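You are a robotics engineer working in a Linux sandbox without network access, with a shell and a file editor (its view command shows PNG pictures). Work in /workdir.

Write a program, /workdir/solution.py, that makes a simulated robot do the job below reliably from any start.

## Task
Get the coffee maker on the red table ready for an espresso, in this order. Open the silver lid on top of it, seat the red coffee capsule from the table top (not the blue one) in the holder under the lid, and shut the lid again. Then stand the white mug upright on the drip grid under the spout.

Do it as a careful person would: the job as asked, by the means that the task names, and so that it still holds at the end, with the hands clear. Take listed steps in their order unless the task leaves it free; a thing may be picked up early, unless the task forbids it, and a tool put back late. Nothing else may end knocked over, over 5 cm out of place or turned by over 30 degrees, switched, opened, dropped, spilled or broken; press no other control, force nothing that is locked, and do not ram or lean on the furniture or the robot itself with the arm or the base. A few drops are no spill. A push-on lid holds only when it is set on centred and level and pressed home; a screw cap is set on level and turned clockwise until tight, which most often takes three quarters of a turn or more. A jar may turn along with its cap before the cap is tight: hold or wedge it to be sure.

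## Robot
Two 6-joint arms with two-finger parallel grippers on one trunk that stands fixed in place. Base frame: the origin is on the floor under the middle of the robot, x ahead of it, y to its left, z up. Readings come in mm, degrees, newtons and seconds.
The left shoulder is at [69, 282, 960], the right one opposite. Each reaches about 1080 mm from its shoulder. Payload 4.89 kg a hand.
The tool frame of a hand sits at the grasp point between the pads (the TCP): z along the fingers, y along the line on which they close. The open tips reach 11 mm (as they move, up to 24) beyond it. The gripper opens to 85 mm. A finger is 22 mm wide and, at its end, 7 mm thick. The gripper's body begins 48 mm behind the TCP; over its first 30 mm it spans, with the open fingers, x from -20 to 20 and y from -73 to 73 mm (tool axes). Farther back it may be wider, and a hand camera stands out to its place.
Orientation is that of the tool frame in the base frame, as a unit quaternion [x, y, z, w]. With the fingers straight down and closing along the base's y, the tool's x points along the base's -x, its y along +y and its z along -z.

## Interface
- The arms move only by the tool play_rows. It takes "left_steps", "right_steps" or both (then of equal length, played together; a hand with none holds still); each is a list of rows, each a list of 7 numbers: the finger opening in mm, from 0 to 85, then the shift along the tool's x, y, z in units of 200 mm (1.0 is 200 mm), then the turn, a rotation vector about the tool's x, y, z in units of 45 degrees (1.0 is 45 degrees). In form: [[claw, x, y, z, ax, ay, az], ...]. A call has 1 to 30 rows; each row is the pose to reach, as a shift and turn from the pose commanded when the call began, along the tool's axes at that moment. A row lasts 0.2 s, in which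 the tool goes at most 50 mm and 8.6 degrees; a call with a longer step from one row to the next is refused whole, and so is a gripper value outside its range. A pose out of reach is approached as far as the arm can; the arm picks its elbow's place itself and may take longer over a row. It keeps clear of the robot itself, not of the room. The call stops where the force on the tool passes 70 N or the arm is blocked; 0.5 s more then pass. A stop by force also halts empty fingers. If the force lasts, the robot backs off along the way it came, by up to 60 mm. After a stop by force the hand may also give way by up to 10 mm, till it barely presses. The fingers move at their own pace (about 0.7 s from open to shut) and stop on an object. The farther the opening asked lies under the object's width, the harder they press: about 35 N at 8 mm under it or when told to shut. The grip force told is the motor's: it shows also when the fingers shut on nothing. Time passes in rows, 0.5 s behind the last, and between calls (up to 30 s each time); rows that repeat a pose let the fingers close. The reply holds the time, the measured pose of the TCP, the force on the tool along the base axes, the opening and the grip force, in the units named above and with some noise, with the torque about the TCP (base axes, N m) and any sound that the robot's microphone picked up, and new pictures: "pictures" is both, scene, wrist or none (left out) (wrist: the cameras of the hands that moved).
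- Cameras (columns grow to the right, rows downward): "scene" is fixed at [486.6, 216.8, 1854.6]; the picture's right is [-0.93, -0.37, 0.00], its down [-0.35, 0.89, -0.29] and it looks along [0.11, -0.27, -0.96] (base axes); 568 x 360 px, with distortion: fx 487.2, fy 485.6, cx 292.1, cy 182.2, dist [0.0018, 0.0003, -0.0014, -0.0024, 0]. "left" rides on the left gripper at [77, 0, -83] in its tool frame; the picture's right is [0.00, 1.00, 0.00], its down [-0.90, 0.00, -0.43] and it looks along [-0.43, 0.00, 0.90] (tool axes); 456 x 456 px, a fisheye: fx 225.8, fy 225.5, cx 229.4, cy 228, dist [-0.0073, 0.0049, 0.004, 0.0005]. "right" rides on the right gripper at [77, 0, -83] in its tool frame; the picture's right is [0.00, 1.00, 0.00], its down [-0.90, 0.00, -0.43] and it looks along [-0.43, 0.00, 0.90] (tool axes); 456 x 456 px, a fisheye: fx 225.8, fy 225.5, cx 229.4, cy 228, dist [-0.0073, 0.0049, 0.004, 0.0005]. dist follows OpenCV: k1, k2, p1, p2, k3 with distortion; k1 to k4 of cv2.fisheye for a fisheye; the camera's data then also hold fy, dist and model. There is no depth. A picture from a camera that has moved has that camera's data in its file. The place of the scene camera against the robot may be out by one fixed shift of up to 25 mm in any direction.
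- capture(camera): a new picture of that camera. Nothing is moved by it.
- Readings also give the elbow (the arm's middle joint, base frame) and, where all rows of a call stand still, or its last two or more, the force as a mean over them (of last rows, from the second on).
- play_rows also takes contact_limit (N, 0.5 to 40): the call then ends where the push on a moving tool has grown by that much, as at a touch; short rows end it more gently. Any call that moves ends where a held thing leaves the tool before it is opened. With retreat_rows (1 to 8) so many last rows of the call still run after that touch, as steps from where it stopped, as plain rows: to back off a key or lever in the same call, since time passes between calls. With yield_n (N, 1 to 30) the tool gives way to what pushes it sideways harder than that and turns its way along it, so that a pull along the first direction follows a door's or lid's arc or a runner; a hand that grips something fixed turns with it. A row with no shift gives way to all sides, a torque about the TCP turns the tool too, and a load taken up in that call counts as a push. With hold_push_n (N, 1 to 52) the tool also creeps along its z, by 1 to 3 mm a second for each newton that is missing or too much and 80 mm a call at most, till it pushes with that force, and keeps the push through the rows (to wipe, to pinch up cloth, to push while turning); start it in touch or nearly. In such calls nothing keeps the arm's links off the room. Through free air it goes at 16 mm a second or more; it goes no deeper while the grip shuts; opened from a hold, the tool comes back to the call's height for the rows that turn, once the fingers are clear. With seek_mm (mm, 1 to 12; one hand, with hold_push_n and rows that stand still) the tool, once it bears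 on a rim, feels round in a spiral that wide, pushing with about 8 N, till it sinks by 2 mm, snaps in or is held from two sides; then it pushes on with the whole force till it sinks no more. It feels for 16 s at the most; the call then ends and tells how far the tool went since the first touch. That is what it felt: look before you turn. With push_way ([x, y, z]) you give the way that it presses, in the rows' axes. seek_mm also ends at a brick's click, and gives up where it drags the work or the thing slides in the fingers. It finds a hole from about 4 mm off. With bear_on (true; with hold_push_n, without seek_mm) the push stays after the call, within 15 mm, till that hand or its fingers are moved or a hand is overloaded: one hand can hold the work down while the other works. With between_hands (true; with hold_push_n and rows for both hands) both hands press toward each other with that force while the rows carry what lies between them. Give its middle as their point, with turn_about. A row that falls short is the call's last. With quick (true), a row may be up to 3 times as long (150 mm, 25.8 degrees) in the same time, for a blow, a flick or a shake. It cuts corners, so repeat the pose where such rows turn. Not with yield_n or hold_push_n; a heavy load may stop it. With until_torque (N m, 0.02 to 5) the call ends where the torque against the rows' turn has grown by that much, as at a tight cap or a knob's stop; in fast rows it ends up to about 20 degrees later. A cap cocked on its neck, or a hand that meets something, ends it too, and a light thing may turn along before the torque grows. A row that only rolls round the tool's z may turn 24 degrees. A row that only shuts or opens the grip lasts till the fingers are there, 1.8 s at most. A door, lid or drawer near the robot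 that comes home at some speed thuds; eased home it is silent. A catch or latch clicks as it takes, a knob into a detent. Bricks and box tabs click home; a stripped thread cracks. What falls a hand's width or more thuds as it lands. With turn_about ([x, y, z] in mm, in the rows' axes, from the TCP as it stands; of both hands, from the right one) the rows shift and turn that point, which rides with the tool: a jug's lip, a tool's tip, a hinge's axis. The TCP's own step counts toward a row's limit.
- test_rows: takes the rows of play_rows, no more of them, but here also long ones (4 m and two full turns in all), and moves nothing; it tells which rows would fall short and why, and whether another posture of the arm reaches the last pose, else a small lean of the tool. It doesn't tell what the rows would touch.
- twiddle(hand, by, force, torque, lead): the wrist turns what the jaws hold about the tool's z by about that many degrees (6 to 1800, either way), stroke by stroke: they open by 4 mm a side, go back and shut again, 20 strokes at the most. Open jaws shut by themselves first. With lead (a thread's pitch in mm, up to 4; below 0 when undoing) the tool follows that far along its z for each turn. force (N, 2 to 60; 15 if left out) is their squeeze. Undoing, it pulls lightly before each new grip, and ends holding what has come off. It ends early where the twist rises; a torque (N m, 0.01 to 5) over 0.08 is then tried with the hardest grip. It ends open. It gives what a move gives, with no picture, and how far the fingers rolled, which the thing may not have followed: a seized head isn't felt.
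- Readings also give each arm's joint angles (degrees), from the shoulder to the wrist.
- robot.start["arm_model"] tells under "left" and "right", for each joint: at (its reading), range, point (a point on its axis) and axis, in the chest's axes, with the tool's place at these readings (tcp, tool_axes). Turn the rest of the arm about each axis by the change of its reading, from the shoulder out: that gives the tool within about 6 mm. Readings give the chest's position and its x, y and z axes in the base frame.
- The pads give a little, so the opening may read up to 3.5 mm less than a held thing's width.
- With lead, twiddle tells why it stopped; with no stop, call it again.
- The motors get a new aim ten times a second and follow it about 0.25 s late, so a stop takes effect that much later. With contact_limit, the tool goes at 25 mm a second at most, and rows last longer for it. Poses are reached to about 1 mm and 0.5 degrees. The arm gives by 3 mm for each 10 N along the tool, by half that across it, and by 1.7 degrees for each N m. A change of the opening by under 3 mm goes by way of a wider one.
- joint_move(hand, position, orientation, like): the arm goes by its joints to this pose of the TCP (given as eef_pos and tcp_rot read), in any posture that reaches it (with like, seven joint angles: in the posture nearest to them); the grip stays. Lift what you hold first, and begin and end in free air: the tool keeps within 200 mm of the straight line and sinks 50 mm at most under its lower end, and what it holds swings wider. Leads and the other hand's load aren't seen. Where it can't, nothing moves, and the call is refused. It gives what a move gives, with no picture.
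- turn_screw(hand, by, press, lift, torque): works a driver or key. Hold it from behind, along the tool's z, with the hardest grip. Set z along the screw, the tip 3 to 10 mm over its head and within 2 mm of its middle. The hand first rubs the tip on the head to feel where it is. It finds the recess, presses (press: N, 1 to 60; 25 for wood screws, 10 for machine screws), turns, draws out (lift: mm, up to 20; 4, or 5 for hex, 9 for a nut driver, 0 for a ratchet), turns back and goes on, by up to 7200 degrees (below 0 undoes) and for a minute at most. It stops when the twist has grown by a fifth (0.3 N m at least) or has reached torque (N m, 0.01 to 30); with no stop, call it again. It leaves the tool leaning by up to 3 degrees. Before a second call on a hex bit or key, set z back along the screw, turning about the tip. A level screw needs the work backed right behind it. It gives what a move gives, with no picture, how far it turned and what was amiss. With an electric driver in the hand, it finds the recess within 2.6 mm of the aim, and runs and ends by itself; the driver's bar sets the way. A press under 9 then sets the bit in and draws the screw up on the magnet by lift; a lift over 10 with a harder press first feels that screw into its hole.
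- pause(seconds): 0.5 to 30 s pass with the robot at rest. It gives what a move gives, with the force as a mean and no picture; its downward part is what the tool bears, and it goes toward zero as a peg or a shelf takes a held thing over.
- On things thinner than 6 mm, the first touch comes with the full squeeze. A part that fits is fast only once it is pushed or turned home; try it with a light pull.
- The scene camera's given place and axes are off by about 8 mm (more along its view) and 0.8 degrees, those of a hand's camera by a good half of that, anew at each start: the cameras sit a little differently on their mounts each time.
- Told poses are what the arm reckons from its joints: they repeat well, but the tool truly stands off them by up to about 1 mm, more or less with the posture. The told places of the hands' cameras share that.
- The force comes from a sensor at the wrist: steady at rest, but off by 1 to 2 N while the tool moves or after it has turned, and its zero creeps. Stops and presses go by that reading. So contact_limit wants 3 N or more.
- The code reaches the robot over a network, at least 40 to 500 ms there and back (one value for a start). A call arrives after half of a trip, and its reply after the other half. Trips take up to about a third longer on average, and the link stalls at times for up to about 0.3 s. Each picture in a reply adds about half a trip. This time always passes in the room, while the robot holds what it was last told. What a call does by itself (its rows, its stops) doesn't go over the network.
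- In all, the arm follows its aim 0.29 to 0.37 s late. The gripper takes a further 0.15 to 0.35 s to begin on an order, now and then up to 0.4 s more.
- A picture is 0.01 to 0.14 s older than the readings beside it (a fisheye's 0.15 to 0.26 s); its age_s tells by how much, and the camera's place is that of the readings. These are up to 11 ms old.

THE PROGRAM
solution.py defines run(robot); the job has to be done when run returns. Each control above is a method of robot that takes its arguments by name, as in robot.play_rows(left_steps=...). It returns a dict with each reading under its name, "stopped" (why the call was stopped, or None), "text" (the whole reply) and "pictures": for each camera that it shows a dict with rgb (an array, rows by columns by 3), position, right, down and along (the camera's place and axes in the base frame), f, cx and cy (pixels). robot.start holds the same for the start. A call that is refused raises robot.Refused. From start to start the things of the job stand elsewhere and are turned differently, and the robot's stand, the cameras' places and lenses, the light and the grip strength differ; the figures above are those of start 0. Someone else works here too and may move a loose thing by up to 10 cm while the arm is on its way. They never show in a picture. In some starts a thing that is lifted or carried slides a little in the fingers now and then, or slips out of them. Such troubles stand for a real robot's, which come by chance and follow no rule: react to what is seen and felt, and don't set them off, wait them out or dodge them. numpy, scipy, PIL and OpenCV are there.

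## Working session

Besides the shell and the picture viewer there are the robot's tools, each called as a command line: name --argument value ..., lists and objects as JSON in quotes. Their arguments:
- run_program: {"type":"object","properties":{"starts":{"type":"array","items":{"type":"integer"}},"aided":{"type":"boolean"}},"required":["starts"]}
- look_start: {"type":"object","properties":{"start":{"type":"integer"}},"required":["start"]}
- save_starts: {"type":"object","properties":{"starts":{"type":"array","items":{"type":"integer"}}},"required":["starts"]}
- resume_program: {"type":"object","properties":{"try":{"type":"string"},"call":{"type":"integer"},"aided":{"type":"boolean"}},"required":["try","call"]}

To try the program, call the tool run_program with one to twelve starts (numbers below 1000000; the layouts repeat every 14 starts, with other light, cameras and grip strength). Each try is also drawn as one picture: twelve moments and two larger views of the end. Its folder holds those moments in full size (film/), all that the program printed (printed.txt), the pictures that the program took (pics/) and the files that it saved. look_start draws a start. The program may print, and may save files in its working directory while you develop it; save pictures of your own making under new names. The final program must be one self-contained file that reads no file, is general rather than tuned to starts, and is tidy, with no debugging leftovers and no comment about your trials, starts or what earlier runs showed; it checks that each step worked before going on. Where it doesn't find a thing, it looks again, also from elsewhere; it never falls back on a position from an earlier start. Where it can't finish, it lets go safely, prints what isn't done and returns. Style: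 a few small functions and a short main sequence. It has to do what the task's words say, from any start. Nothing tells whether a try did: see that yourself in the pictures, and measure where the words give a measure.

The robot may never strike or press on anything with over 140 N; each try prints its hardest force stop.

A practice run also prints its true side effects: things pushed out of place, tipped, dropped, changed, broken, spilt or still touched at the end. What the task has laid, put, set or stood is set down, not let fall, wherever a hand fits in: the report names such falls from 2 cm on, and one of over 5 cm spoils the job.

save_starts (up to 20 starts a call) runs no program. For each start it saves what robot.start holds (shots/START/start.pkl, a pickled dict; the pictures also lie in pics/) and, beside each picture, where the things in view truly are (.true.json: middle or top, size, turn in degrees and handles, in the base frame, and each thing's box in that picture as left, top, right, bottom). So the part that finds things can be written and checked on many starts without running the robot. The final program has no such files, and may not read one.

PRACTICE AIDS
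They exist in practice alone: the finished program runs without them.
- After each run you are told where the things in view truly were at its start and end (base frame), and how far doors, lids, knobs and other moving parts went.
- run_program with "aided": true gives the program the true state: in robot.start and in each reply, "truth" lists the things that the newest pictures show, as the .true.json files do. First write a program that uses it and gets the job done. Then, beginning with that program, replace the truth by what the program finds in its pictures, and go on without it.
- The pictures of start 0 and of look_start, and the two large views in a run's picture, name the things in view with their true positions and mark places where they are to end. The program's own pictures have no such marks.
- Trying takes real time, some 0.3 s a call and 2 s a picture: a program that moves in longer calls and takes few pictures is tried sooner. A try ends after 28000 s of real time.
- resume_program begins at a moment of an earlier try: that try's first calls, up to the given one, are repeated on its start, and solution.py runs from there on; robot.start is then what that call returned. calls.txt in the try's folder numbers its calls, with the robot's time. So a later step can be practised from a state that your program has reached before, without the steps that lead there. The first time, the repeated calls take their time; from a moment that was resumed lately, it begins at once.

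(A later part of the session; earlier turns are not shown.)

```bash
cd /workdir && cat dev/build.sh && dev/build.sh final && wc -l solution.py && awk 'length>120' solution.py && grep -n -i "dev\b\|truth\|debug" solution.py; cat solution.py | sed -n 1,420p
```

```text
#!/bin/bash
cd /workdir
if [ "$1" = final ]; then grep -v '# DEV$' dev/main.py > solution.py; else cat dev/main.py dev/hook.py $1 > solution.py; fi
python3 -c "import ast;ast.parse(open('solution.py').read())" && wc -l solution.py
801 solution.py
801 solution.py
"""Get the coffee maker ready: open the lid, seat the red capsule, shut the lid, stand the mug on the grid.

The left hand works the lid, the right hand the capsule and the mug. Places are in mm in the machine's
frame: origin in the middle of the lid's hinge, x to its back, y to the left, z up. A pose of a hand is
[x, y, z, heading, tilt, roll]: the fingers lean by tilt degrees from straight down toward the heading.
"""
from collections import namedtuple
from itertools import cycle, product

import cv2
import numpy as np
from scipy.ndimage import gaussian_filter1d
from scipy.optimize import least_squares
from scipy.spatial.transform import Rotation

X, Y, Z = np.eye(3)
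TRIES = 6

# The machine's shape.
TABLE_TOP = -303
PLATE = np.array([(-17, -53), (-17, 53), (-100, 53), (-128, 25.5), (-128, -25.5), (-100, -53)])
DARK_BUTTON, WHITE_BUTTON = np.array([97, 29.7, 6.5]), np.array([97, -29.7, 6.5])
LID_BAR, LID_TOP, LID_UNDERSIDE = np.array([-106, 0, 17]), np.array([-128, 0, 0]), np.array([-130, 0, -51])
HOLDER_FLOOR, GRID = np.array([-76, 0, -66]), np.array([-87, -1, -292])

# Round things are told by an edge of this radius and height across which the shade (weights on log RGB)
# rises outward, and by the tint inside it. The near side of the edge is higher by `step`, or doesn't count.
Round = namedtuple('Round', 'radius height step shade tint')
RED = Round(23, 26, None, (-0.6, 0.6, 0.5), lambda r, g, b: (r > g + 0.1) & (r > b + 0.1))
BLUE = Round(23, 26, None, (0.9, 0.6, -0.7), lambda r, g, b: b > r + 0.04)
MUG = Round(35.3, 95, 0, (0, 0, 1), lambda r, g, b: (abs(r - b) < 0.11) & (abs(r - g) < 0.07))
HOLDER = Round(25, 7, 14, (0.4, 0.3, 0.3), lambda r, g, b: r < g + 0.1)
SEATED = Round(23, 27, None, (-1.2, 0.7, 0.5), lambda r, g, b: r > g - 0.05)
CAPSULE_WIDTH, MUG_WIDTH, MUG_WEIGHT = 47, 78, 3
HANDLE_ARC = np.array([(45, -12), (50, -11), (55, -11), (60, -14), (65, -18), (69, -24)])  # from the rim's middle
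HANDLE_WAYS = np.arange(-180, 180, 3)

# Upright blocks to keep clear of: middle x, y, half length, half width, rounding, bottom, top.
FIXTURES = [(105, 0, 135, 56, 10, TABLE_TOP, 10),       # body
            (-70, 0, 62, 56, 10, -115, 22),             # head and spout
            (-5, 0, 35, 56, 10, 0, 145),                # open lid
            (-85, 0, 35, 40, 10, TABLE_TOP, -290),      # drip tray
            (250, -300, 100, 250, 10, TABLE_TOP, 15)]   # back of the table, where other things stand

# The hand: where its camera sits, and the grips.
CAMERA = np.array([77, 0, -83])
CAPSULE_TILT, CAPSULE_PINCH, HOLDER_HEADING = 37, np.array([2, 0, 9]), 14
MUG_TILT, MUG_HEADING, HANDLE_ASIDE = 62, 25, 45
DETOURS = [(0, 0, 0), (0, 0, 80), (0, -70, 40), (-110, -40, 40)]

# Where the hands wait, and where their cameras look from: place of the camera, heading, tilt, roll.
PARK = {'left': (-330, 150, 170, 0, 15, 0), 'right': (-250, -330, 100, 0, 10, 0)}
TOP_LOOKS = {
    'left': [((-200, 0, 200), 0, 10, 0), ((-130, 30, 190), -60, 40, -120), ((-130, -10, 190), 25, 40, 130)],
    'right': [((-225, -90, 165), 30, 36, 0), ((-165, -45, 185), 10, 42, -125), ((-155, -40, 185), 65, 42, 125)]}
TABLE_LOOKS = [((-260, -290, 110), 0, 10, 0), ((-230, -190, 60), -10, 10, 0), ((-200, -420, 80), 35, 10, 0),
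               ((-140, -300, 120), 0, 10, 0)]
HOLDER_LOOKS = {'left': [((-225, 0, 130), 0, 15, 0), ((-200, 60, 130), -25, 15, 0)],
                'right': [((-225, -65, 95), 22, 28, 0), ((-195, -120, 95), 45, 28, 0)]}
GRID_LOOKS = [((-305, -102, -20), 25, 25, 0), ((-225, -197, -20), 55, 25, 0)]


class Unfinished(Exception):
    """A step that could not be done."""


# ---------------------------------------------------------------- geometry

def turn(axis, degrees):
    return Rotation.from_rotvec(np.multiply.outer(degrees, axis), degrees=True).as_matrix()


def wrap(degrees):
    return (degrees + 180) % 360 - 180


def attitude(heading, tilt, roll):
    return turn(Z, heading) @ turn(Y, 180 - tilt) @ turn(Z, roll)


def pose(place, heading, tilt, roll=0, of=(0, 0, 0)):
    """The pose that brings the point `of` of the hand to the place."""
    return np.r_[place - attitude(heading, tilt, roll) @ of, heading, tilt, roll]


def shifted(start, shift):
    return start + np.r_[shift, 0, 0, 0]


def at_height(start, height):
    return shifted(start, (height - start[2]) * Z)


def path(poses, step=40):
    """Evenly spaced poses along straight lines through the given ones."""
    legs = []
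    for a, b in zip(poses, poses[1:]):
        count = max(1, np.linalg.norm((b - a)[:3]) / step, abs(b - a)[3:].sum() / 7)
        legs.append(np.linspace(a, b, int(np.ceil(count)) + 1)[1:])
    return np.vstack(legs)


def split(rows, most):
    return np.array_split(rows, int(np.ceil(len(rows) / most)))


def lattice(middle, half_x, half_y, step):
    xs, ys = (step * np.arange(-(half // step), half // step + 1) for half in (half_x, half_y))
    return middle + xs[:, None, None] * X + ys[None, :, None] * Y


def circle(middle, radius, count):
    """An outline: rows of a point and the outward direction there."""
    outward = turn(Z, np.arange(count) * 360 / count) @ X
    return np.hstack([middle + radius * outward, outward])


def polygon(corners, height):
    rows = []
    for a, b in zip(corners, np.roll(corners, -1, 0)):
        length = np.linalg.norm(b - a)
        along = (b - a) / length
        rows += [[*(a + s * along), height, along[1], -along[0], 0] for s in np.arange(5, length - 4, 4.5)]
    return np.array(rows)


def turned(outline, axis, degrees):
    return (outline.reshape(-1, 3) @ turn(axis, degrees).T).reshape(-1, 6)


class Frame:
    """The machine's place (x, y, z) and turn in the robot's base frame."""

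    def __init__(self):
        self.values = np.zeros(4)

    @property
    def axes(self):
        return turn(Z, self.values[3])

    def to_base(self, points):
        return self.values[:3] + points @ self.axes.T

    def from_base(self, points):
        return (points - self.values[:3]) @ self.axes


# ---------------------------------------------------------------- seeing

class View:
    """A picture, with the correction (shift and turn) of its camera's mount."""

    def __init__(self, picture, frame, mount=np.zeros(6)):
        self.picture, self.frame, self.mount = picture, frame, mount
        self.told_axes = np.array([picture[name] for name in ('right', 'down', 'along')])
        self.image = cv2.GaussianBlur(np.float32(picture['rgb']), (0, 0), 0.7)

    @property
    def eye(self):
        return self.frame.from_base(self.picture['position'] + self.mount[:3] @ self.told_axes)

    def project(self, points):
        lens = self.picture
        axes = Rotation.from_rotvec(self.mount[3:], degrees=True).as_matrix() @ self.told_axes @ self.frame.axes
        x, y, z = np.moveaxis((points - self.eye) @ axes.T, -1, 0)
        off_axis = np.hypot(x, y) + 1e-9
        if lens['model'] == 'fisheye':
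            radius, terms = np.arctan2(off_axis, z), lens['dist'][3::-1]
        else:
            radius, terms = off_axis / np.maximum(z, 1), lens['dist'][1::-1]
        scale = np.minimum(radius, 2) * np.polyval([*terms, 1], np.minimum(radius, 1.2) ** 2) / off_axis
        return np.stack([lens['f'] * scale * x + lens['cx'], lens['fy'] * scale * y + lens['cy']], -1)

    def colours(self, points):
        return cv2.remap(self.image, np.float32(self.project(points)), None, cv2.INTER_LINEAR)

    def faces(self, outline):
        """How squarely each point of an outline faces the camera, from -1 to 1."""
        toward = (self.eye - outline[:, :3])[:, :2]
        return (toward * outline[:, 3:5]).sum(1) / (np.linalg.norm(toward, axis=1) + 20)


def shade_of(colours, weights):
    return np.log(colours + 30) @ np.float32(weights)


def has_tint(colours, thing):
    return thing.tint(*np.moveaxis(colours / (colours.sum(-1, keepdims=True) + 1), -1, 0))


def trace(view, outline, shade, reach):
    """Where the shade rises most across an outline: the pixels, the way across there, and which were found."""
    points, outward = outline[:, :3], outline[:, 3:]
    offsets = np.arange(-reach - 2, reach + 2.1, 0.25)
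    profiles = shade_of(view.colours(points[:, None] + offsets[:, None] * outward[:, None]), shade)
    rise = gaussian_filter1d(profiles, 3, axis=1, order=1)[:, 8:-8]
    peak = rise.argmax(1)
    along = view.project(points + np.cross(Z, outward)) - view.project(points)
    across = along[:, ::-1] * [1, -1] / (np.linalg.norm(along, axis=1, keepdims=True) + 1e-9)
    found = (rise.max(1) > 0.006) & (peak > 0) & (peak < rise.shape[1] - 1)
    return view.project(points + offsets[peak + 8, None] * outward), across, found


def adjust(unknowns, edges, reaches, traces=None):
    """Change the unknowns (pairs of an array and its spread) till the outlines that edges() lists lie on
    the edges in their views. Gives the share of each outline that then does."""
    arrays = [array for array, _ in unknowns]
    start, spread = np.concatenate(arrays), np.concatenate([spread for _, spread in unknowns])

    def misses(steps):
        for array, part in zip(arrays, np.split(start + steps * spread, np.cumsum([len(a) for a in arrays]))):
            array[:] = part
        return [np.where(found, ((view.project(outline[:, :3]) - pixels) * across).sum(1), 99)
                for (view, outline, _), (pixels, across, found) in zip(edges(), traces)]

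    def cost(steps, scale):
        miss = np.concatenate(misses(steps))
        return np.r_[np.sign(miss) * scale * np.sqrt(np.log1p((miss / scale) ** 2)), 0.7 * steps]

    steps = np.zeros(len(start))
    for count, reach in enumerate(reaches):
        if count or traces is None:
            traces = [trace(*edge, reach) for edge in edges()]
        steps = least_squares(cost, steps, args=(reach / 4,), max_nfev=30).x
        shares = [np.mean(abs(miss) < 1) for miss in misses(steps)]
    return shares


def top_features(colours, step):
    green = np.clip(colours[..., 1] - np.maximum(colours[..., 0], colours[..., 2]), 0, 30)
    light = shade_of(colours, (0, 0, 1))
    return green, light - cv2.GaussianBlur(light, (0, 0), 12 / step)


def top_template(step):
    """The machine from above: silver lid with a dark plate, green body with two buttons."""
    points = lattice(np.zeros(3), 160, 80, step)
    x, y = points[..., 0], abs(points[..., 1])
    colours = np.full(points.shape, 80, np.float32)
    colours[(x < -5) & (x > -141) & (y < 65) & (y - x < 172)] = (115, 135, 155)
    colours[(x < -17) & (x > -128) & (y < 53) & (y - x < 153)] = (30, 45, 70)
    colours[(x > 1) & (x < 135) & (y < 64)] = (140, 185, 145)
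    colours[np.linalg.norm(points - DARK_BUTTON, axis=2) < 13] = (35, 45, 50)
    colours[np.linalg.norm(points - WHITE_BUTTON, axis=2) < 13] = (210, 235, 240)
    return top_features(cv2.GaussianBlur(colours, (0, 0), 0.7), step)


def match_top(view, middle, span, heights, turns, step):
    """The best match of the machine's top: its score, place and turn."""
    templates = top_template(step)
    rows, columns = templates[0].shape
    matches = []
    for height, degrees in product(heights, turns):
        points = lattice(height * Z, span + 160, span + 80, step) @ turn(Z, degrees).T + middle
        features = top_features(view.colours(points), step)
        scores = sum(cv2.matchTemplate(f, t, cv2.TM_CCOEFF_NORMED) for f, t in zip(features, templates)) / 2
        _, score, _, (column, row) = cv2.minMaxLoc(scores)
        matches.append((score, points[row + rows // 2, column + columns // 2], degrees))
    return max(matches, key=lambda match: match[0])


def top_edges(view, lid_angle=0):
    """The outlines of the lid's plate and the buttons; their near sides end at their feet."""
    plate, dark = polygon(PLATE, 3.3), circle(DARK_BUTTON, 9.6, 12)
    for outline in plate, dark:
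        outline[:, 2] -= 3 * np.clip(0.5 + 4 * view.faces(outline), 0, 1)
    white = circle(WHITE_BUTTON, 10.7, 12) * [1, 1, 1, -1, -1, -1]
    return view, np.vstack([turned(plate, Y, lid_angle), dark, white]), (0, 0.3, 0.7)


def fit_top(views, unknowns, lid_angle=(0,)):
    """Fit the unknowns to the machine's top in these views; tell whether it fits in all of them."""
    traces = []
    for view in views:
        _, outline, shade = top_edges(view)
        _, place, degrees = match_top(view, np.zeros(3), 35, range(-30, 35, 4), range(-4, 5, 2), 1.5)
        traces.append(trace(view, turned(outline, Z, degrees) + [*(place - 2 * Z), 0, 0, 0], shade, 4))
    shares = adjust(unknowns, lambda: [top_edges(view, lid_angle[0]) for view in views], (6, 5, 3, 2.5), traces)
    return min(shares) > 0.4 and np.mean(shares) > 0.7


def find(view, thing, middle, half_x, half_y, least=1.35):
    """The middle of a round thing's edge, sought at the height of `middle`; None if it isn't seen."""
    points = lattice(middle, half_x + 40, half_y + 40, 2)
    colours = cv2.GaussianBlur(view.colours(points), (0, 0), 0.6)
    slopes = np.gradient(shade_of(colours, thing.shade), 2)
    offsets = lattice(np.zeros(3), 42, 42, 2)
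    distance = np.linalg.norm(offsets, axis=2) + 1e-6
    ring, disc = np.exp(-((distance - thing.radius + 0.7) / 2) ** 2), 1.0 * (distance < thing.radius - 2)
    scores = sum(cv2.filter2D(slope / (np.hypot(*slopes) + 0.01), -1, ring / ring.sum() * offsets[..., k] / distance)
                 for k, slope in enumerate(slopes))
    scores = (scores * has_tint(cv2.filter2D(colours, -1, disc / disc.sum()), thing))[20:-20, 20:-20]
    top = points[20:-20, 20:-20].reshape(-1, 3)[scores.argmax()].copy()
    if scores.max() < 0.4:
        return None
    radius, facing = np.array([thing.radius], float), view.faces(circle(top, thing.radius, 48))
    used = (thing.step is not None) | (facing < 0.25)
    steps = np.clip(3 * facing, -1, 1)[:, None] * (thing.step or 0) / 2 * Z
    share, = adjust([(top[:2], (5, 5)), (radius, (0.7,))],
                    lambda: [(view, circle(top + steps, radius[0], 48)[used], thing.shade)], (6, 2.5))
    return top if scores.max() + share > least else None


def is_still_there(view, thing, top):
    """Check a thing's place by its edge, or, from too low to see that, by whether it hides the greenish mat."""
    seen = find(view, thing, top, 110, 110, least=1.15)
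    if seen is not None:
        return np.linalg.norm(seen - top) < 8
    body = circle(top - 0.6 * thing.height * Z, thing.radius / 2, 12)
    return np.mean(shade_of(view.colours(body[None, :, :3]), (1, -1, 0)) > 0.06) > 0.7


def handle_votes(view, rim):
    """For each way round the mug, how much it shows a narrow strip as blue as the rim; steep views count most."""
    def blueness(points):
        return shade_of(view.colours(points), (-0.5, -0.5, 1))

    outward, sideways = turn(Z, HANDLE_WAYS) @ X, turn(Z, HANDLE_WAYS) @ Y
    arcs = rim + HANDLE_ARC[:, :1, None] * outward + HANDLE_ARC[:, 1:, None] * Z
    left, strip, right = (blueness(arcs + k * sideways) for k in (11, 0, -11))
    unlike_rim = abs(strip - np.median(blueness((rim + 37 * outward)[None])))
    votes = np.clip(strip - np.maximum(left, right), -0.15, 0.15) - 0.5 * np.minimum(unlike_rim, 0.3)
    at_rim_level = arcs + (view.eye - arcs) * (rim[2] - arcs[..., 2:]) / (view.eye[2] - arcs[..., 2:])
    visible = np.linalg.norm(at_rim_level - rim, axis=-1) > 41
    sight = view.eye - rim
    return (votes * visible).sum(0) / (visible.sum(0) + 1) * sight[2] ** 4 / np.linalg.norm(sight) ** 5


class Table:
    """Where the loose things beside the machine were last seen."""

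    def __init__(self, tops):
        self.tops, self.votes = tops, 0

    @property
    def handle(self):
        return HANDLE_WAYS[np.argmax(self.votes)]

    def note(self, view):
        """Take in a view; gives the things that it shows."""
        seen = {thing: find(view, thing, np.array([20, -290, TABLE_TOP + thing.height]), 170, 204)
                for thing in (RED, BLUE, MUG)}
        seen = {thing: top for thing, top in seen.items() if top is not None}
        if MUG in seen:
            stayed = MUG in self.tops and np.linalg.norm(seen[MUG] - self.tops[MUG]) < 12
            self.votes = self.votes * stayed + handle_votes(view, seen[MUG])
        self.tops.update(seen)
        return seen

    def crowding(self, points):
        """For each set of points, a cost that grows as it comes within 20 mm of things."""
        blocks = FIXTURES + [(*top[:2], 0, 0, MUG_WIDTH / 2 if thing is MUG else CAPSULE_WIDTH / 2, TABLE_TOP, top[2])
                             for thing, top in self.tops.items()]
        if MUG in self.tops:
            rim, outward = self.tops[MUG], turn(Z, self.handle) @ X
            blocks += [(*(rim + out * outward)[:2], 0, 0, 8, TABLE_TOP + 20, rim[2] - 5) for out in (52, 69)]
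        cost = 0
        for x, y, half_x, half_y, rounding, bottom, top in blocks:
            beside = np.linalg.norm(np.maximum(abs(points[..., :2] - (x, y)) - (half_x, half_y), 0), axis=-1)
            gap = np.max([beside - rounding, points[..., 2] - top, bottom - points[..., 2]], axis=0).min(-1)
            cost += np.maximum(0, 20 - gap) ** 2 + 100 * np.maximum(0, 3 - gap)
        return cost


# ---------------------------------------------------------------- moving

def hand_points(poses, opening):
    """Points on the outside of the fingers, knuckles, camera and wrist at these poses."""
    half, tips, knuckles = opening / 2, 24 - 13 * (opening / 85) ** 2.2, 50 + 0.3 * opening
    points = [*product((-11, 0, 11), (-half - 7, -half, half, half + 7), (tips, 0, -15)),
              *product((-18, 18), (-knuckles, -half, half, knuckles), (-27, -50, -75, -100)),
              *product((-20, 20), (-20, 0, 20), (-48,)),
              *product((-55, 55, 74, 92), (-25, 0, 25), (-70, -100, -130))]
    points += [point for z in range(-80, -300, -35) for point in circle(z * Z, 44, 10)[:, :3]]
    return poses[..., None, :3] + np.array(points) @ attitude(*poses[..., 3:].T).swapaxes(-1, -2)


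class Arm:
    def __init__(self, robot, side, frame, table):
        self.robot, self.side, self.frame, self.table = robot, side, frame, table
        self.mount, self.opening = np.zeros(6), 85
        self.close_headings = cycle((-10, 50, 20, 80, -40))
        self.read(robot.start)
        closing, fingers = self.axes[:, 1], self.axes[:, 2]
        self.angles = np.degrees([np.arctan2(-closing[0], closing[1]), np.arcsin(fingers @ np.cross(closing, Z)), 0])

    def read(self, reply):
        self.place = np.array(reply[self.side + '_eef_pos'])
        self.axes = Rotation.from_quat(reply[self.side + '_tcp_rot']).as_matrix()
        self.gap, self.load = reply[self.side + '_finger_gap'], -reply[self.side + '_force'][2]

    @property
    def pose(self):
        return np.r_[self.frame.from_base(self.place), self.angles - self.frame.values[3] * X]

    def turns_to(self, poses):
        return Rotation.from_matrix(self.axes.T @ self.frame.axes @ attitude(*poses[:, 3:].T))

    def rows(self, poses):
        """The poses as the robot takes them: shifts and turns from where the hand is."""
        shifts = (self.frame.to_base(poses[:, :3]) - self.place) @ self.axes
        turns = self.turns_to(poses).as_rotvec(degrees=True)
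        return {self.side + '_steps': np.c_[np.full(len(poses), self.opening), shifts / 200, turns / 45].tolist()}

    def reaches(self, *poses):
        return 'every row is in reach' in self.robot.test_rows(**self.rows(np.array(poses)))['text']

    def move(self, *poses, opening=None, step=40, guard=None):
        """Go through the poses, stopping at a push of `guard` newtons; tell whether the hand got there."""
        self.opening = self.opening if opening is None else opening
        limit = {'contact_limit': guard} if guard else {}
        for part in split(path([self.pose, *poses, poses[-1], poses[-1]], step), 24):
            reply = self.robot.play_rows(**self.rows(part), **limit)
            self.read(reply)
            self.angles = part[self.turns_to(part).magnitude().argmin(), 3:] + self.frame.values[3] * X
            if reply['stopped']:
                return False
        return np.linalg.norm((self.pose - poses[-1])[:3]) < 8

    def grip(self, opening):
```

```bash
cd /workdir && sed -n 420,801p solution.py
```

```text
    def grip(self, opening):
        self.opening = opening
        self.read(self.robot.play_rows(**{self.side + '_steps': [[opening, 0, 0, 0, 0, 0, 0]]}))

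    def holds(self, width):
        return width - 4.5 < self.gap < width + 2.5

    def look(self):
        return View(self.robot.capture(camera=self.side)['pictures'][self.side], self.frame, self.mount)

    def crowding(self, *poses):
        """The cost of nearness to things at each step of the way through the poses."""
        return self.table.crowding(hand_points(path(poses, 20), self.opening))

    def travel(self, goal, step=40):
        """Go to a pose straight, or by a detour that keeps the hand clearer of things; gently where it is tight."""
        routes = [(shifted(self.pose, a), shifted(goal, b), goal) for a, b in product(DETOURS, repeat=2)]
        routes.sort(key=lambda route: (self.crowding(self.pose, *route) + 4).sum())
        route = next((route for route in routes if self.reaches(*route)), routes[0])
        costs = self.crowding(self.pose, *route)
        return self.move(*route, step=step, guard=12 if costs.max() > costs[0] + 120 else None)

    def clearest(self, options):
        """Of the options (a cost and poses to pass through), the poses of the best one that is in reach."""
        ranked = sorted(options, key=lambda option: option[0] + self.crowding(*option[1]).max())
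        best = next((poses for _, poses in ranked if self.reaches(*poses)), None)
        if best is None:
            raise Unfinished('there is no way to reach it')
        return best

    def rise(self, height):
        return self.move(shifted(self.pose, height * Z), step=20)

    def park(self):
        self.opening = 85
        self.travel(np.array(PARK[self.side], float))


# ---------------------------------------------------------------- the machine and its lid

def rough_sightings(robot, left, right):
    """Views that may show the machine: the scene camera's and the hands', then again with the arms elsewhere."""
    yield from (View(robot.start['pictures'][name], left.frame) for name in ('scene', 'left', 'right'))
    for ahead, aside, tilt in (380, 420, 25), (520, 180, 15), (520, 420, 15):
        for arm, y in (left, aside), (right, -aside):
            arm.move(pose(arm.frame.from_base(np.array([ahead, y, 1300])), 0, tilt))
        yield from (View(robot.capture(camera='scene')['pictures']['scene'], left.frame), left.look(), right.look())


def sight_machine(view, left):
    """Set the frame roughly from a view and a look from above; tell whether both show the machine."""
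    frame = left.frame
    score, place, degrees = match_top(view, frame.from_base(np.array([800, 50, 0])), 420,
                                      range(860, 1200, 30), range(-48, 49, 6), 5)
    if score < 0.7:
        return False
    frame.values[:] = *place, degrees
    left.move(pose((-220, 0, 250), 0, 12, of=CAMERA), guard=12)
    score, place, degrees = match_top(left.look(), np.zeros(3), 100, range(-75, 61, 5), range(-9, 10, 3), 3)
    frame.values[:] = *frame.to_base(place - 2 * Z), frame.values[3] + degrees
    return score > 0.7


def locate_machine(robot, left, right):
    """Find the machine, and fit its place together with the mounts of both hand cameras."""
    frame = left.frame
    for view in rough_sightings(robot, left, right):
        if sight_machine(view, left):
            views = []
            for arm in left, right:
                for look in TOP_LOOKS[arm.side]:
                    arm.move(pose(*look, of=CAMERA))
                    views.append(arm.look())
                arm.park()
            mounts = [(arm.mount, (2.5, 2.5, 5, 0.3, 0.3, 0.3)) for arm in (left, right)]
            if fit_top(views, [(frame.values, (15, 15, 15, 4)), *mounts]):
                return
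        frame.values[:], left.mount[:], right.mount[:] = 0, 0, 0
    raise Unfinished('the coffee maker was not found')


def lift_lid(arm):
    """Pinch the lid's bar and swing it up far enough for the fingers to get under the lid."""
    def at_bar(angle, back=0):
        return pose(turn(Y, angle) @ LID_BAR, 0, 15 - 0.3 * angle, 90, of=(15 + back) * Z)

    arm.move(at_bar(0, 70), at_bar(0, 25), opening=26)
    arm.move(at_bar(0), step=4, guard=6)
    arm.grip(0)
    lifted = arm.holds(7) and arm.move(*map(at_bar, range(5, 26, 5)), step=4, guard=18) and arm.holds(7)
    arm.grip(26)
    arm.rise(60)
    return lifted


def push_lid_open(arm):
    def under(angle, off=0):
        return pose(turn(Y, angle) @ (LID_UNDERSIDE - off * Z), 0, 70, of=24 * Z)

    arm.move(pose((-230, 0, 110), 0, 45), shifted(under(25, 19), -40 * X), opening=0)
    pushed = arm.move(under(25, 19), guard=6) and arm.move(*map(under, [*range(25, 96, 5), 98]), step=15, guard=10)
    arm.move(shifted(arm.pose, -50 * X), pose((-170, 0, 140), 0, 30))
    return pushed


def see_holder(arm):
    """Look for the holder under the open lid, and follow it with the frame if the machine has shifted."""
    for look in HOLDER_LOOKS[arm.side]:
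        arm.move(pose(*look, of=CAMERA), opening=85)
        expected = HOLDER_FLOOR + HOLDER.height * Z
        seen = find(arm.look(), HOLDER, expected, 30, 30)
        if seen is not None:
            if np.linalg.norm(seen - expected) > 2.5:
                arm.frame.values[:3] = arm.frame.to_base(seen - expected)
            return True
    return False


def sweep_lid_shut(arm):
    """Draw the lid down from wherever it stands and press it home; tell whether it is then seen shut."""
    def over(angle, off=0):
        tilt = np.interp(angle, (0, 50, 100), (5, 15, 32))
        return pose(turn(Y, angle) @ (LID_TOP + off * Z), 0, tilt, of=(11 * np.clip((angle + tilt) / 40, 0, 1), 0, 24))

    arm.move(pose((-150, 0, 220), 0, 32), shifted(over(100, 18), (-15, 0, 50)), opening=0)
    if arm.move(over(100, 18), guard=6) and arm.move(*[over(angle, 2) for angle in range(100, 9, -5)], guard=12):
        arm.move(over(4), over(-3), step=2, guard=8)
    arm.rise(60)
    for look in TOP_LOOKS[arm.side][:2]:
        arm.move(pose(*look, of=CAMERA), opening=85)
        before, angle = arm.frame.values.copy(), np.zeros(1)
        fits = fit_top([arm.look()], [(arm.frame.values, (5, 5, 0.2, 0.5)), (angle, (4,))], angle)
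        if fits and angle[0] < 3.5:
            return True
        arm.frame.values[:] = before
    return False


def open_lid(left, right):
    for _ in range(TRIES):
        if lift_lid(left) and push_lid_open(left) and see_holder(left):
            return left.park()
        sweep_lid_shut(left)
    raise Unfinished('the lid did not stay open')


def shut_lid(left, right):
    if not any(sweep_lid_shut(left) for _ in range(3)):
        raise Unfinished('the lid did not go down fully')
    left.park()


# ---------------------------------------------------------------- loose things

def look_closely(arm, thing):
    """Look at a thing from just above, each time from another side; tell whether it is seen."""
    wanted = next(arm.close_headings)
    looks = [pose(arm.table.tops[thing] + 115 * Z, *angles) for angles in product(range(-55, 96, 15), (12, 22))]
    arm.travel(arm.clearest([(5 * abs(look[3] - wanted) + look[4], [look, look]) for look in looks])[0])
    return thing in arm.table.note(arm.look())


def study(arm, thing):
    """Find a thing on the table and make sure of it from close by; gives the middle of its top."""
    table, arm.opening = arm.table, 85
    for look in TABLE_LOOKS:
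        arm.travel(pose(*look, of=CAMERA))
        first = table.note(arm.look()).get(thing)
        if first is None:
            continue
        seen = [look_closely(arm, thing), look_closely(arm, thing)]
        if any(seen) and np.linalg.norm(table.tops[thing] - first) < 5:
            return table.tops[thing]
    raise Unfinished('it is not to be seen on the table')


def take(arm, thing, grip, width):
    """Come down on a thing, looking once more on the way, and close the fingers; tell whether they hold it."""
    opening = arm.opening
    if (arm.travel(at_height(grip, TABLE_TOP + 135)) and arm.move(shifted(grip, 35 * Z), guard=6)
            and is_still_there(arm.look(), thing, arm.table.tops[thing]) and arm.move(grip, step=4, guard=5)):
        arm.grip(width - 12)
        if arm.holds(width):
            del arm.table.tops[thing]
            return True
        arm.grip(opening)
    arm.move(at_height(arm.pose, TABLE_TOP + 150), step=20)
    return False


def touch_down(arm, height):
    """Lower the hand till it or its load touches, at the latest a little under the height."""
    goal = at_height(arm.pose, height)
    if arm.pose[2] < height + 14 or arm.move(shifted(goal, 12 * Z), guard=5):
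        arm.move(shifted(goal, -10 * Z), step=2, guard=4)


# ---------------------------------------------------------------- the capsule

def capsule_grip(top, heading):
    return pose(top, heading, CAPSULE_TILT, of=CAPSULE_PINCH)


def pick_capsule(arm):
    """Take the red capsule on the table; gives the pose of the grip, or None if the fingers missed it."""
    top = study(arm, RED)
    arm.opening = 68
    grips = [capsule_grip(top, heading) for heading in range(-120, 141, 10)]
    grip, _ = arm.clearest([(abs(g[3] - HOLDER_HEADING) / 2, [g, shifted(g, 100 * Z)]) for g in grips])
    return grip if take(arm, RED, grip, CAPSULE_WIDTH) else None


def carry_capsule_in(arm, grip):
    """Lift the capsule and lower it into the holder; if it doesn't go all the way down, take it back."""
    seat = capsule_grip(HOLDER_FLOOR + RED.height * Z, HOLDER_HEADING)
    beside, over = shifted(seat, (-15, -170, 32)), shifted(seat, (-15, 0, 32))
    if (arm.rise(100) and arm.holds(CAPSULE_WIDTH) and arm.travel(beside, step=20) and arm.holds(CAPSULE_WIDTH)
            and arm.move(over, shifted(seat, 28 * Z), guard=8) and arm.holds(CAPSULE_WIDTH)):
        touch_down(arm, seat[2])
        if arm.pose[2] < seat[2] + 9:
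            return
    if arm.holds(CAPSULE_WIDTH):
        arm.move(shifted(at_height(arm.pose, over[2] + 10), -10 * X), shifted(beside, 10 * Z), guard=10)
        arm.travel(shifted(grip, 100 * Z), step=20)
        touch_down(arm, grip[2])


def capsule_is_seated(arm):
    expected = HOLDER_FLOOR + SEATED.height * Z
    arm.opening = 85
    for look in HOLDER_LOOKS[arm.side]:
        arm.travel(pose(*look, of=CAMERA))
        top = find(arm.look(), SEATED, expected, 30, 30, least=1.45)
        if top is not None and np.linalg.norm(top - expected) < 7:
            return True
    return False


def seat_capsule(left, right):
    for _ in range(TRIES):
        grip = pick_capsule(right)
        if grip is None:
            continue
        carry_capsule_in(right, grip)
        right.grip(60)
        right.move(shifted(right.pose, (-10, 0, 40)), step=20)
        seated = capsule_is_seated(right)
        right.park()
        if seated:
            return
        see_holder(left)
        left.park()
    raise Unfinished('the capsule did not come to sit in the holder')


# ---------------------------------------------------------------- the mug

def mug_grip(rim, heading, tilt):
    """The grip as far under the rim as the palm allows."""
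    return pose(rim - (23 + tilt / 12) * Z, heading, tilt, of=5 * Z)


def lift_to_pass(table, *rims):
    """How far to lift the mug so that it passes clear of things on its way through these places."""
    feet = np.vstack([circle(rim - MUG.height * Z, 50, 16)[:, :3] for rim in np.linspace(*rims, 12)])
    return min((18, 45), key=lambda lift: table.crowding(feet + lift * Z) + 3 * lift)


def carry_mug(arm, *poses, stride=60, guard=10):
    """Take the mug through the poses; tell whether it hung in the fingers throughout.

    After each stride its weight is felt. Where that seems low, a small dip shows whether it has slid down."""
    for leg in split(path([arm.pose, *poses], 10), stride / 10):
        if not arm.move(*leg, step=14, guard=guard):
            return False
        if arm.load < 0.7 * MUG_WEIGHT and not arm.move(shifted(leg[-1], -5 * Z), leg[-1], step=2, guard=4):
            return False
    return True


def is_lined_up(rim, handle):
    return rim[0] < GRID[0] + 15 and rim[1] < -135 and abs(wrap(handle - HANDLE_ASIDE - MUG_HEADING)) <= 15


def line_up_spot(arm, rim):
    """A free spot near the mug, level with the grid, where a grip from the side can take it."""
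    others = Table({thing: top for thing, top in arm.table.tops.items() if thing is not MUG})

    def cost(spot):
        around, hand = circle(spot - 75 * Z, 80, 24)[:, :3], hand_points(mug_grip(spot, MUG_HEADING, MUG_TILT), 85)
        return abs(spot[1] - rim[1]) / 5 + others.crowding(np.vstack([around, hand]))

    return min((np.array([GRID[0], y, rim[2]]) for y in range(-190, -381, -10)), key=cost)


def line_mug_up(arm, rim):
    """Take the mug from above and stand it level with the grid, its handle turned away from the side grip."""
    handle, spot = arm.table.handle, line_up_spot(arm, rim)
    twist = wrap(MUG_HEADING + HANDLE_ASIDE - handle)
    options = []
    for heading, by, tilt in product(range(-130, 131, 10), (twist - 360, twist, twist + 360), (0, 15)):
        if abs(heading + by) <= 140 and abs(wrap(2 * (handle - heading))) <= 100:
            grip, goal = mug_grip(rim, heading, tilt), mug_grip(spot, heading + by, tilt)
            effort = max(abs(heading), abs(heading + by)) + 4 * tilt
            options.append((effort, [grip, shifted(grip, 60 * Z), shifted(goal, 60 * Z)]))
    grip, _, goal = arm.clearest(options)
    if take(arm, MUG, grip, MUG_WIDTH):
        height = grip[2] + lift_to_pass(arm.table, rim, spot)
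        if carry_mug(arm, at_height(grip, height)):
            carry_mug(arm, at_height(np.r_[goal[:3], grip[3:]], height), at_height(goal, height))
        touch_down(arm, grip[2])
        arm.grip(85)
        arm.rise(80)


def carry_mug_in(arm, rim):
    """Take the mug from the side and stand it on the grid; if it slides in the fingers, stand it on the table."""
    grip = mug_grip(rim, arm.table.handle - HANDLE_ASIDE, MUG_TILT)
    if not take(arm, MUG, grip, MUG_WIDTH):
        return False
    goal = mug_grip(GRID + MUG.height * Z, MUG_HEADING, MUG_TILT)
    over, beside = shifted(goal, 12 * Z), shifted(goal, (-10, -150, 12))
    height = max(beside[2], grip[2] + lift_to_pass(arm.table, rim, np.r_[beside[:2], rim[2]]))
    # A dip beside the loose tray proves that the mug hangs high enough; short strides keep it from dragging the tray.
    hangs = (carry_mug(arm, at_height(grip, height)) and carry_mug(arm, at_height(beside, height))
             and arm.move(at_height(beside, grip[2] + 7), step=3, guard=4))
    if hangs and carry_mug(arm, beside, shifted(beside, 50 * Y)):
        carry_mug(arm, shifted(beside, 120 * Y), over, stride=20, guard=5)
    arrived = np.linalg.norm((arm.pose - over)[:2]) < 6
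    if hangs and not arrived:
        arm.move(shifted(arm.pose, 10 * Z), shifted(beside, 10 * Z), guard=10)
    touch_down(arm, goal[2] if arrived else grip[2])
    arm.grip(85)
    back = shifted(arm.pose, -90 * turn(Z, arm.pose[3]) @ X)
    arm.move(back, shifted(back, (-20, 0, 60)), step=20)
    return arrived


def mug_is_on_grid(arm):
    expected = GRID + MUG.height * Z
    for look in GRID_LOOKS:
        arm.travel(pose(*look, of=CAMERA))
        rim = find(arm.look(), MUG, expected, 40, 40)
        if rim is not None and np.linalg.norm(rim - expected) < 12:
            return True
    return False


def stand_mug(left, right):
    for _ in range(2 * TRIES):
        rim = study(right, MUG)
        if not is_lined_up(rim, right.table.handle):
            line_mug_up(right, rim)
        elif carry_mug_in(right, rim) and mug_is_on_grid(right):
            return right.park()
    raise Unfinished('the mug did not come to stand on the grid')


# ---------------------------------------------------------------- the job

def let_go(arm):
    """Set down whatever the hand still holds, and back it off."""
    if arm.gap > arm.opening + 3:
        touch_down(arm, TABLE_TOP + 35)
    arm.grip(85)
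    arm.move(shifted(arm.pose, -70 * attitude(*arm.pose[3:]) @ Z), step=20, guard=10)


def run(robot):
    frame, table = Frame(), Table({})
    left, right = (Arm(robot, side, frame, table) for side in ('left', 'right'))
    steps = {'open the lid': open_lid, 'seat the red capsule': seat_capsule,
             'shut the lid': shut_lid, 'stand the mug on the grid': stand_mug}
    try:
        locate_machine(robot, left, right)
        for name, step in list(steps.items()):
            step(left, right)
            del steps[name]
    except (Unfinished, robot.Refused) as reason:
        let_go(left)
        let_go(right)
        print(f"Not done: {', '.join(steps)} ({reason}).")
```

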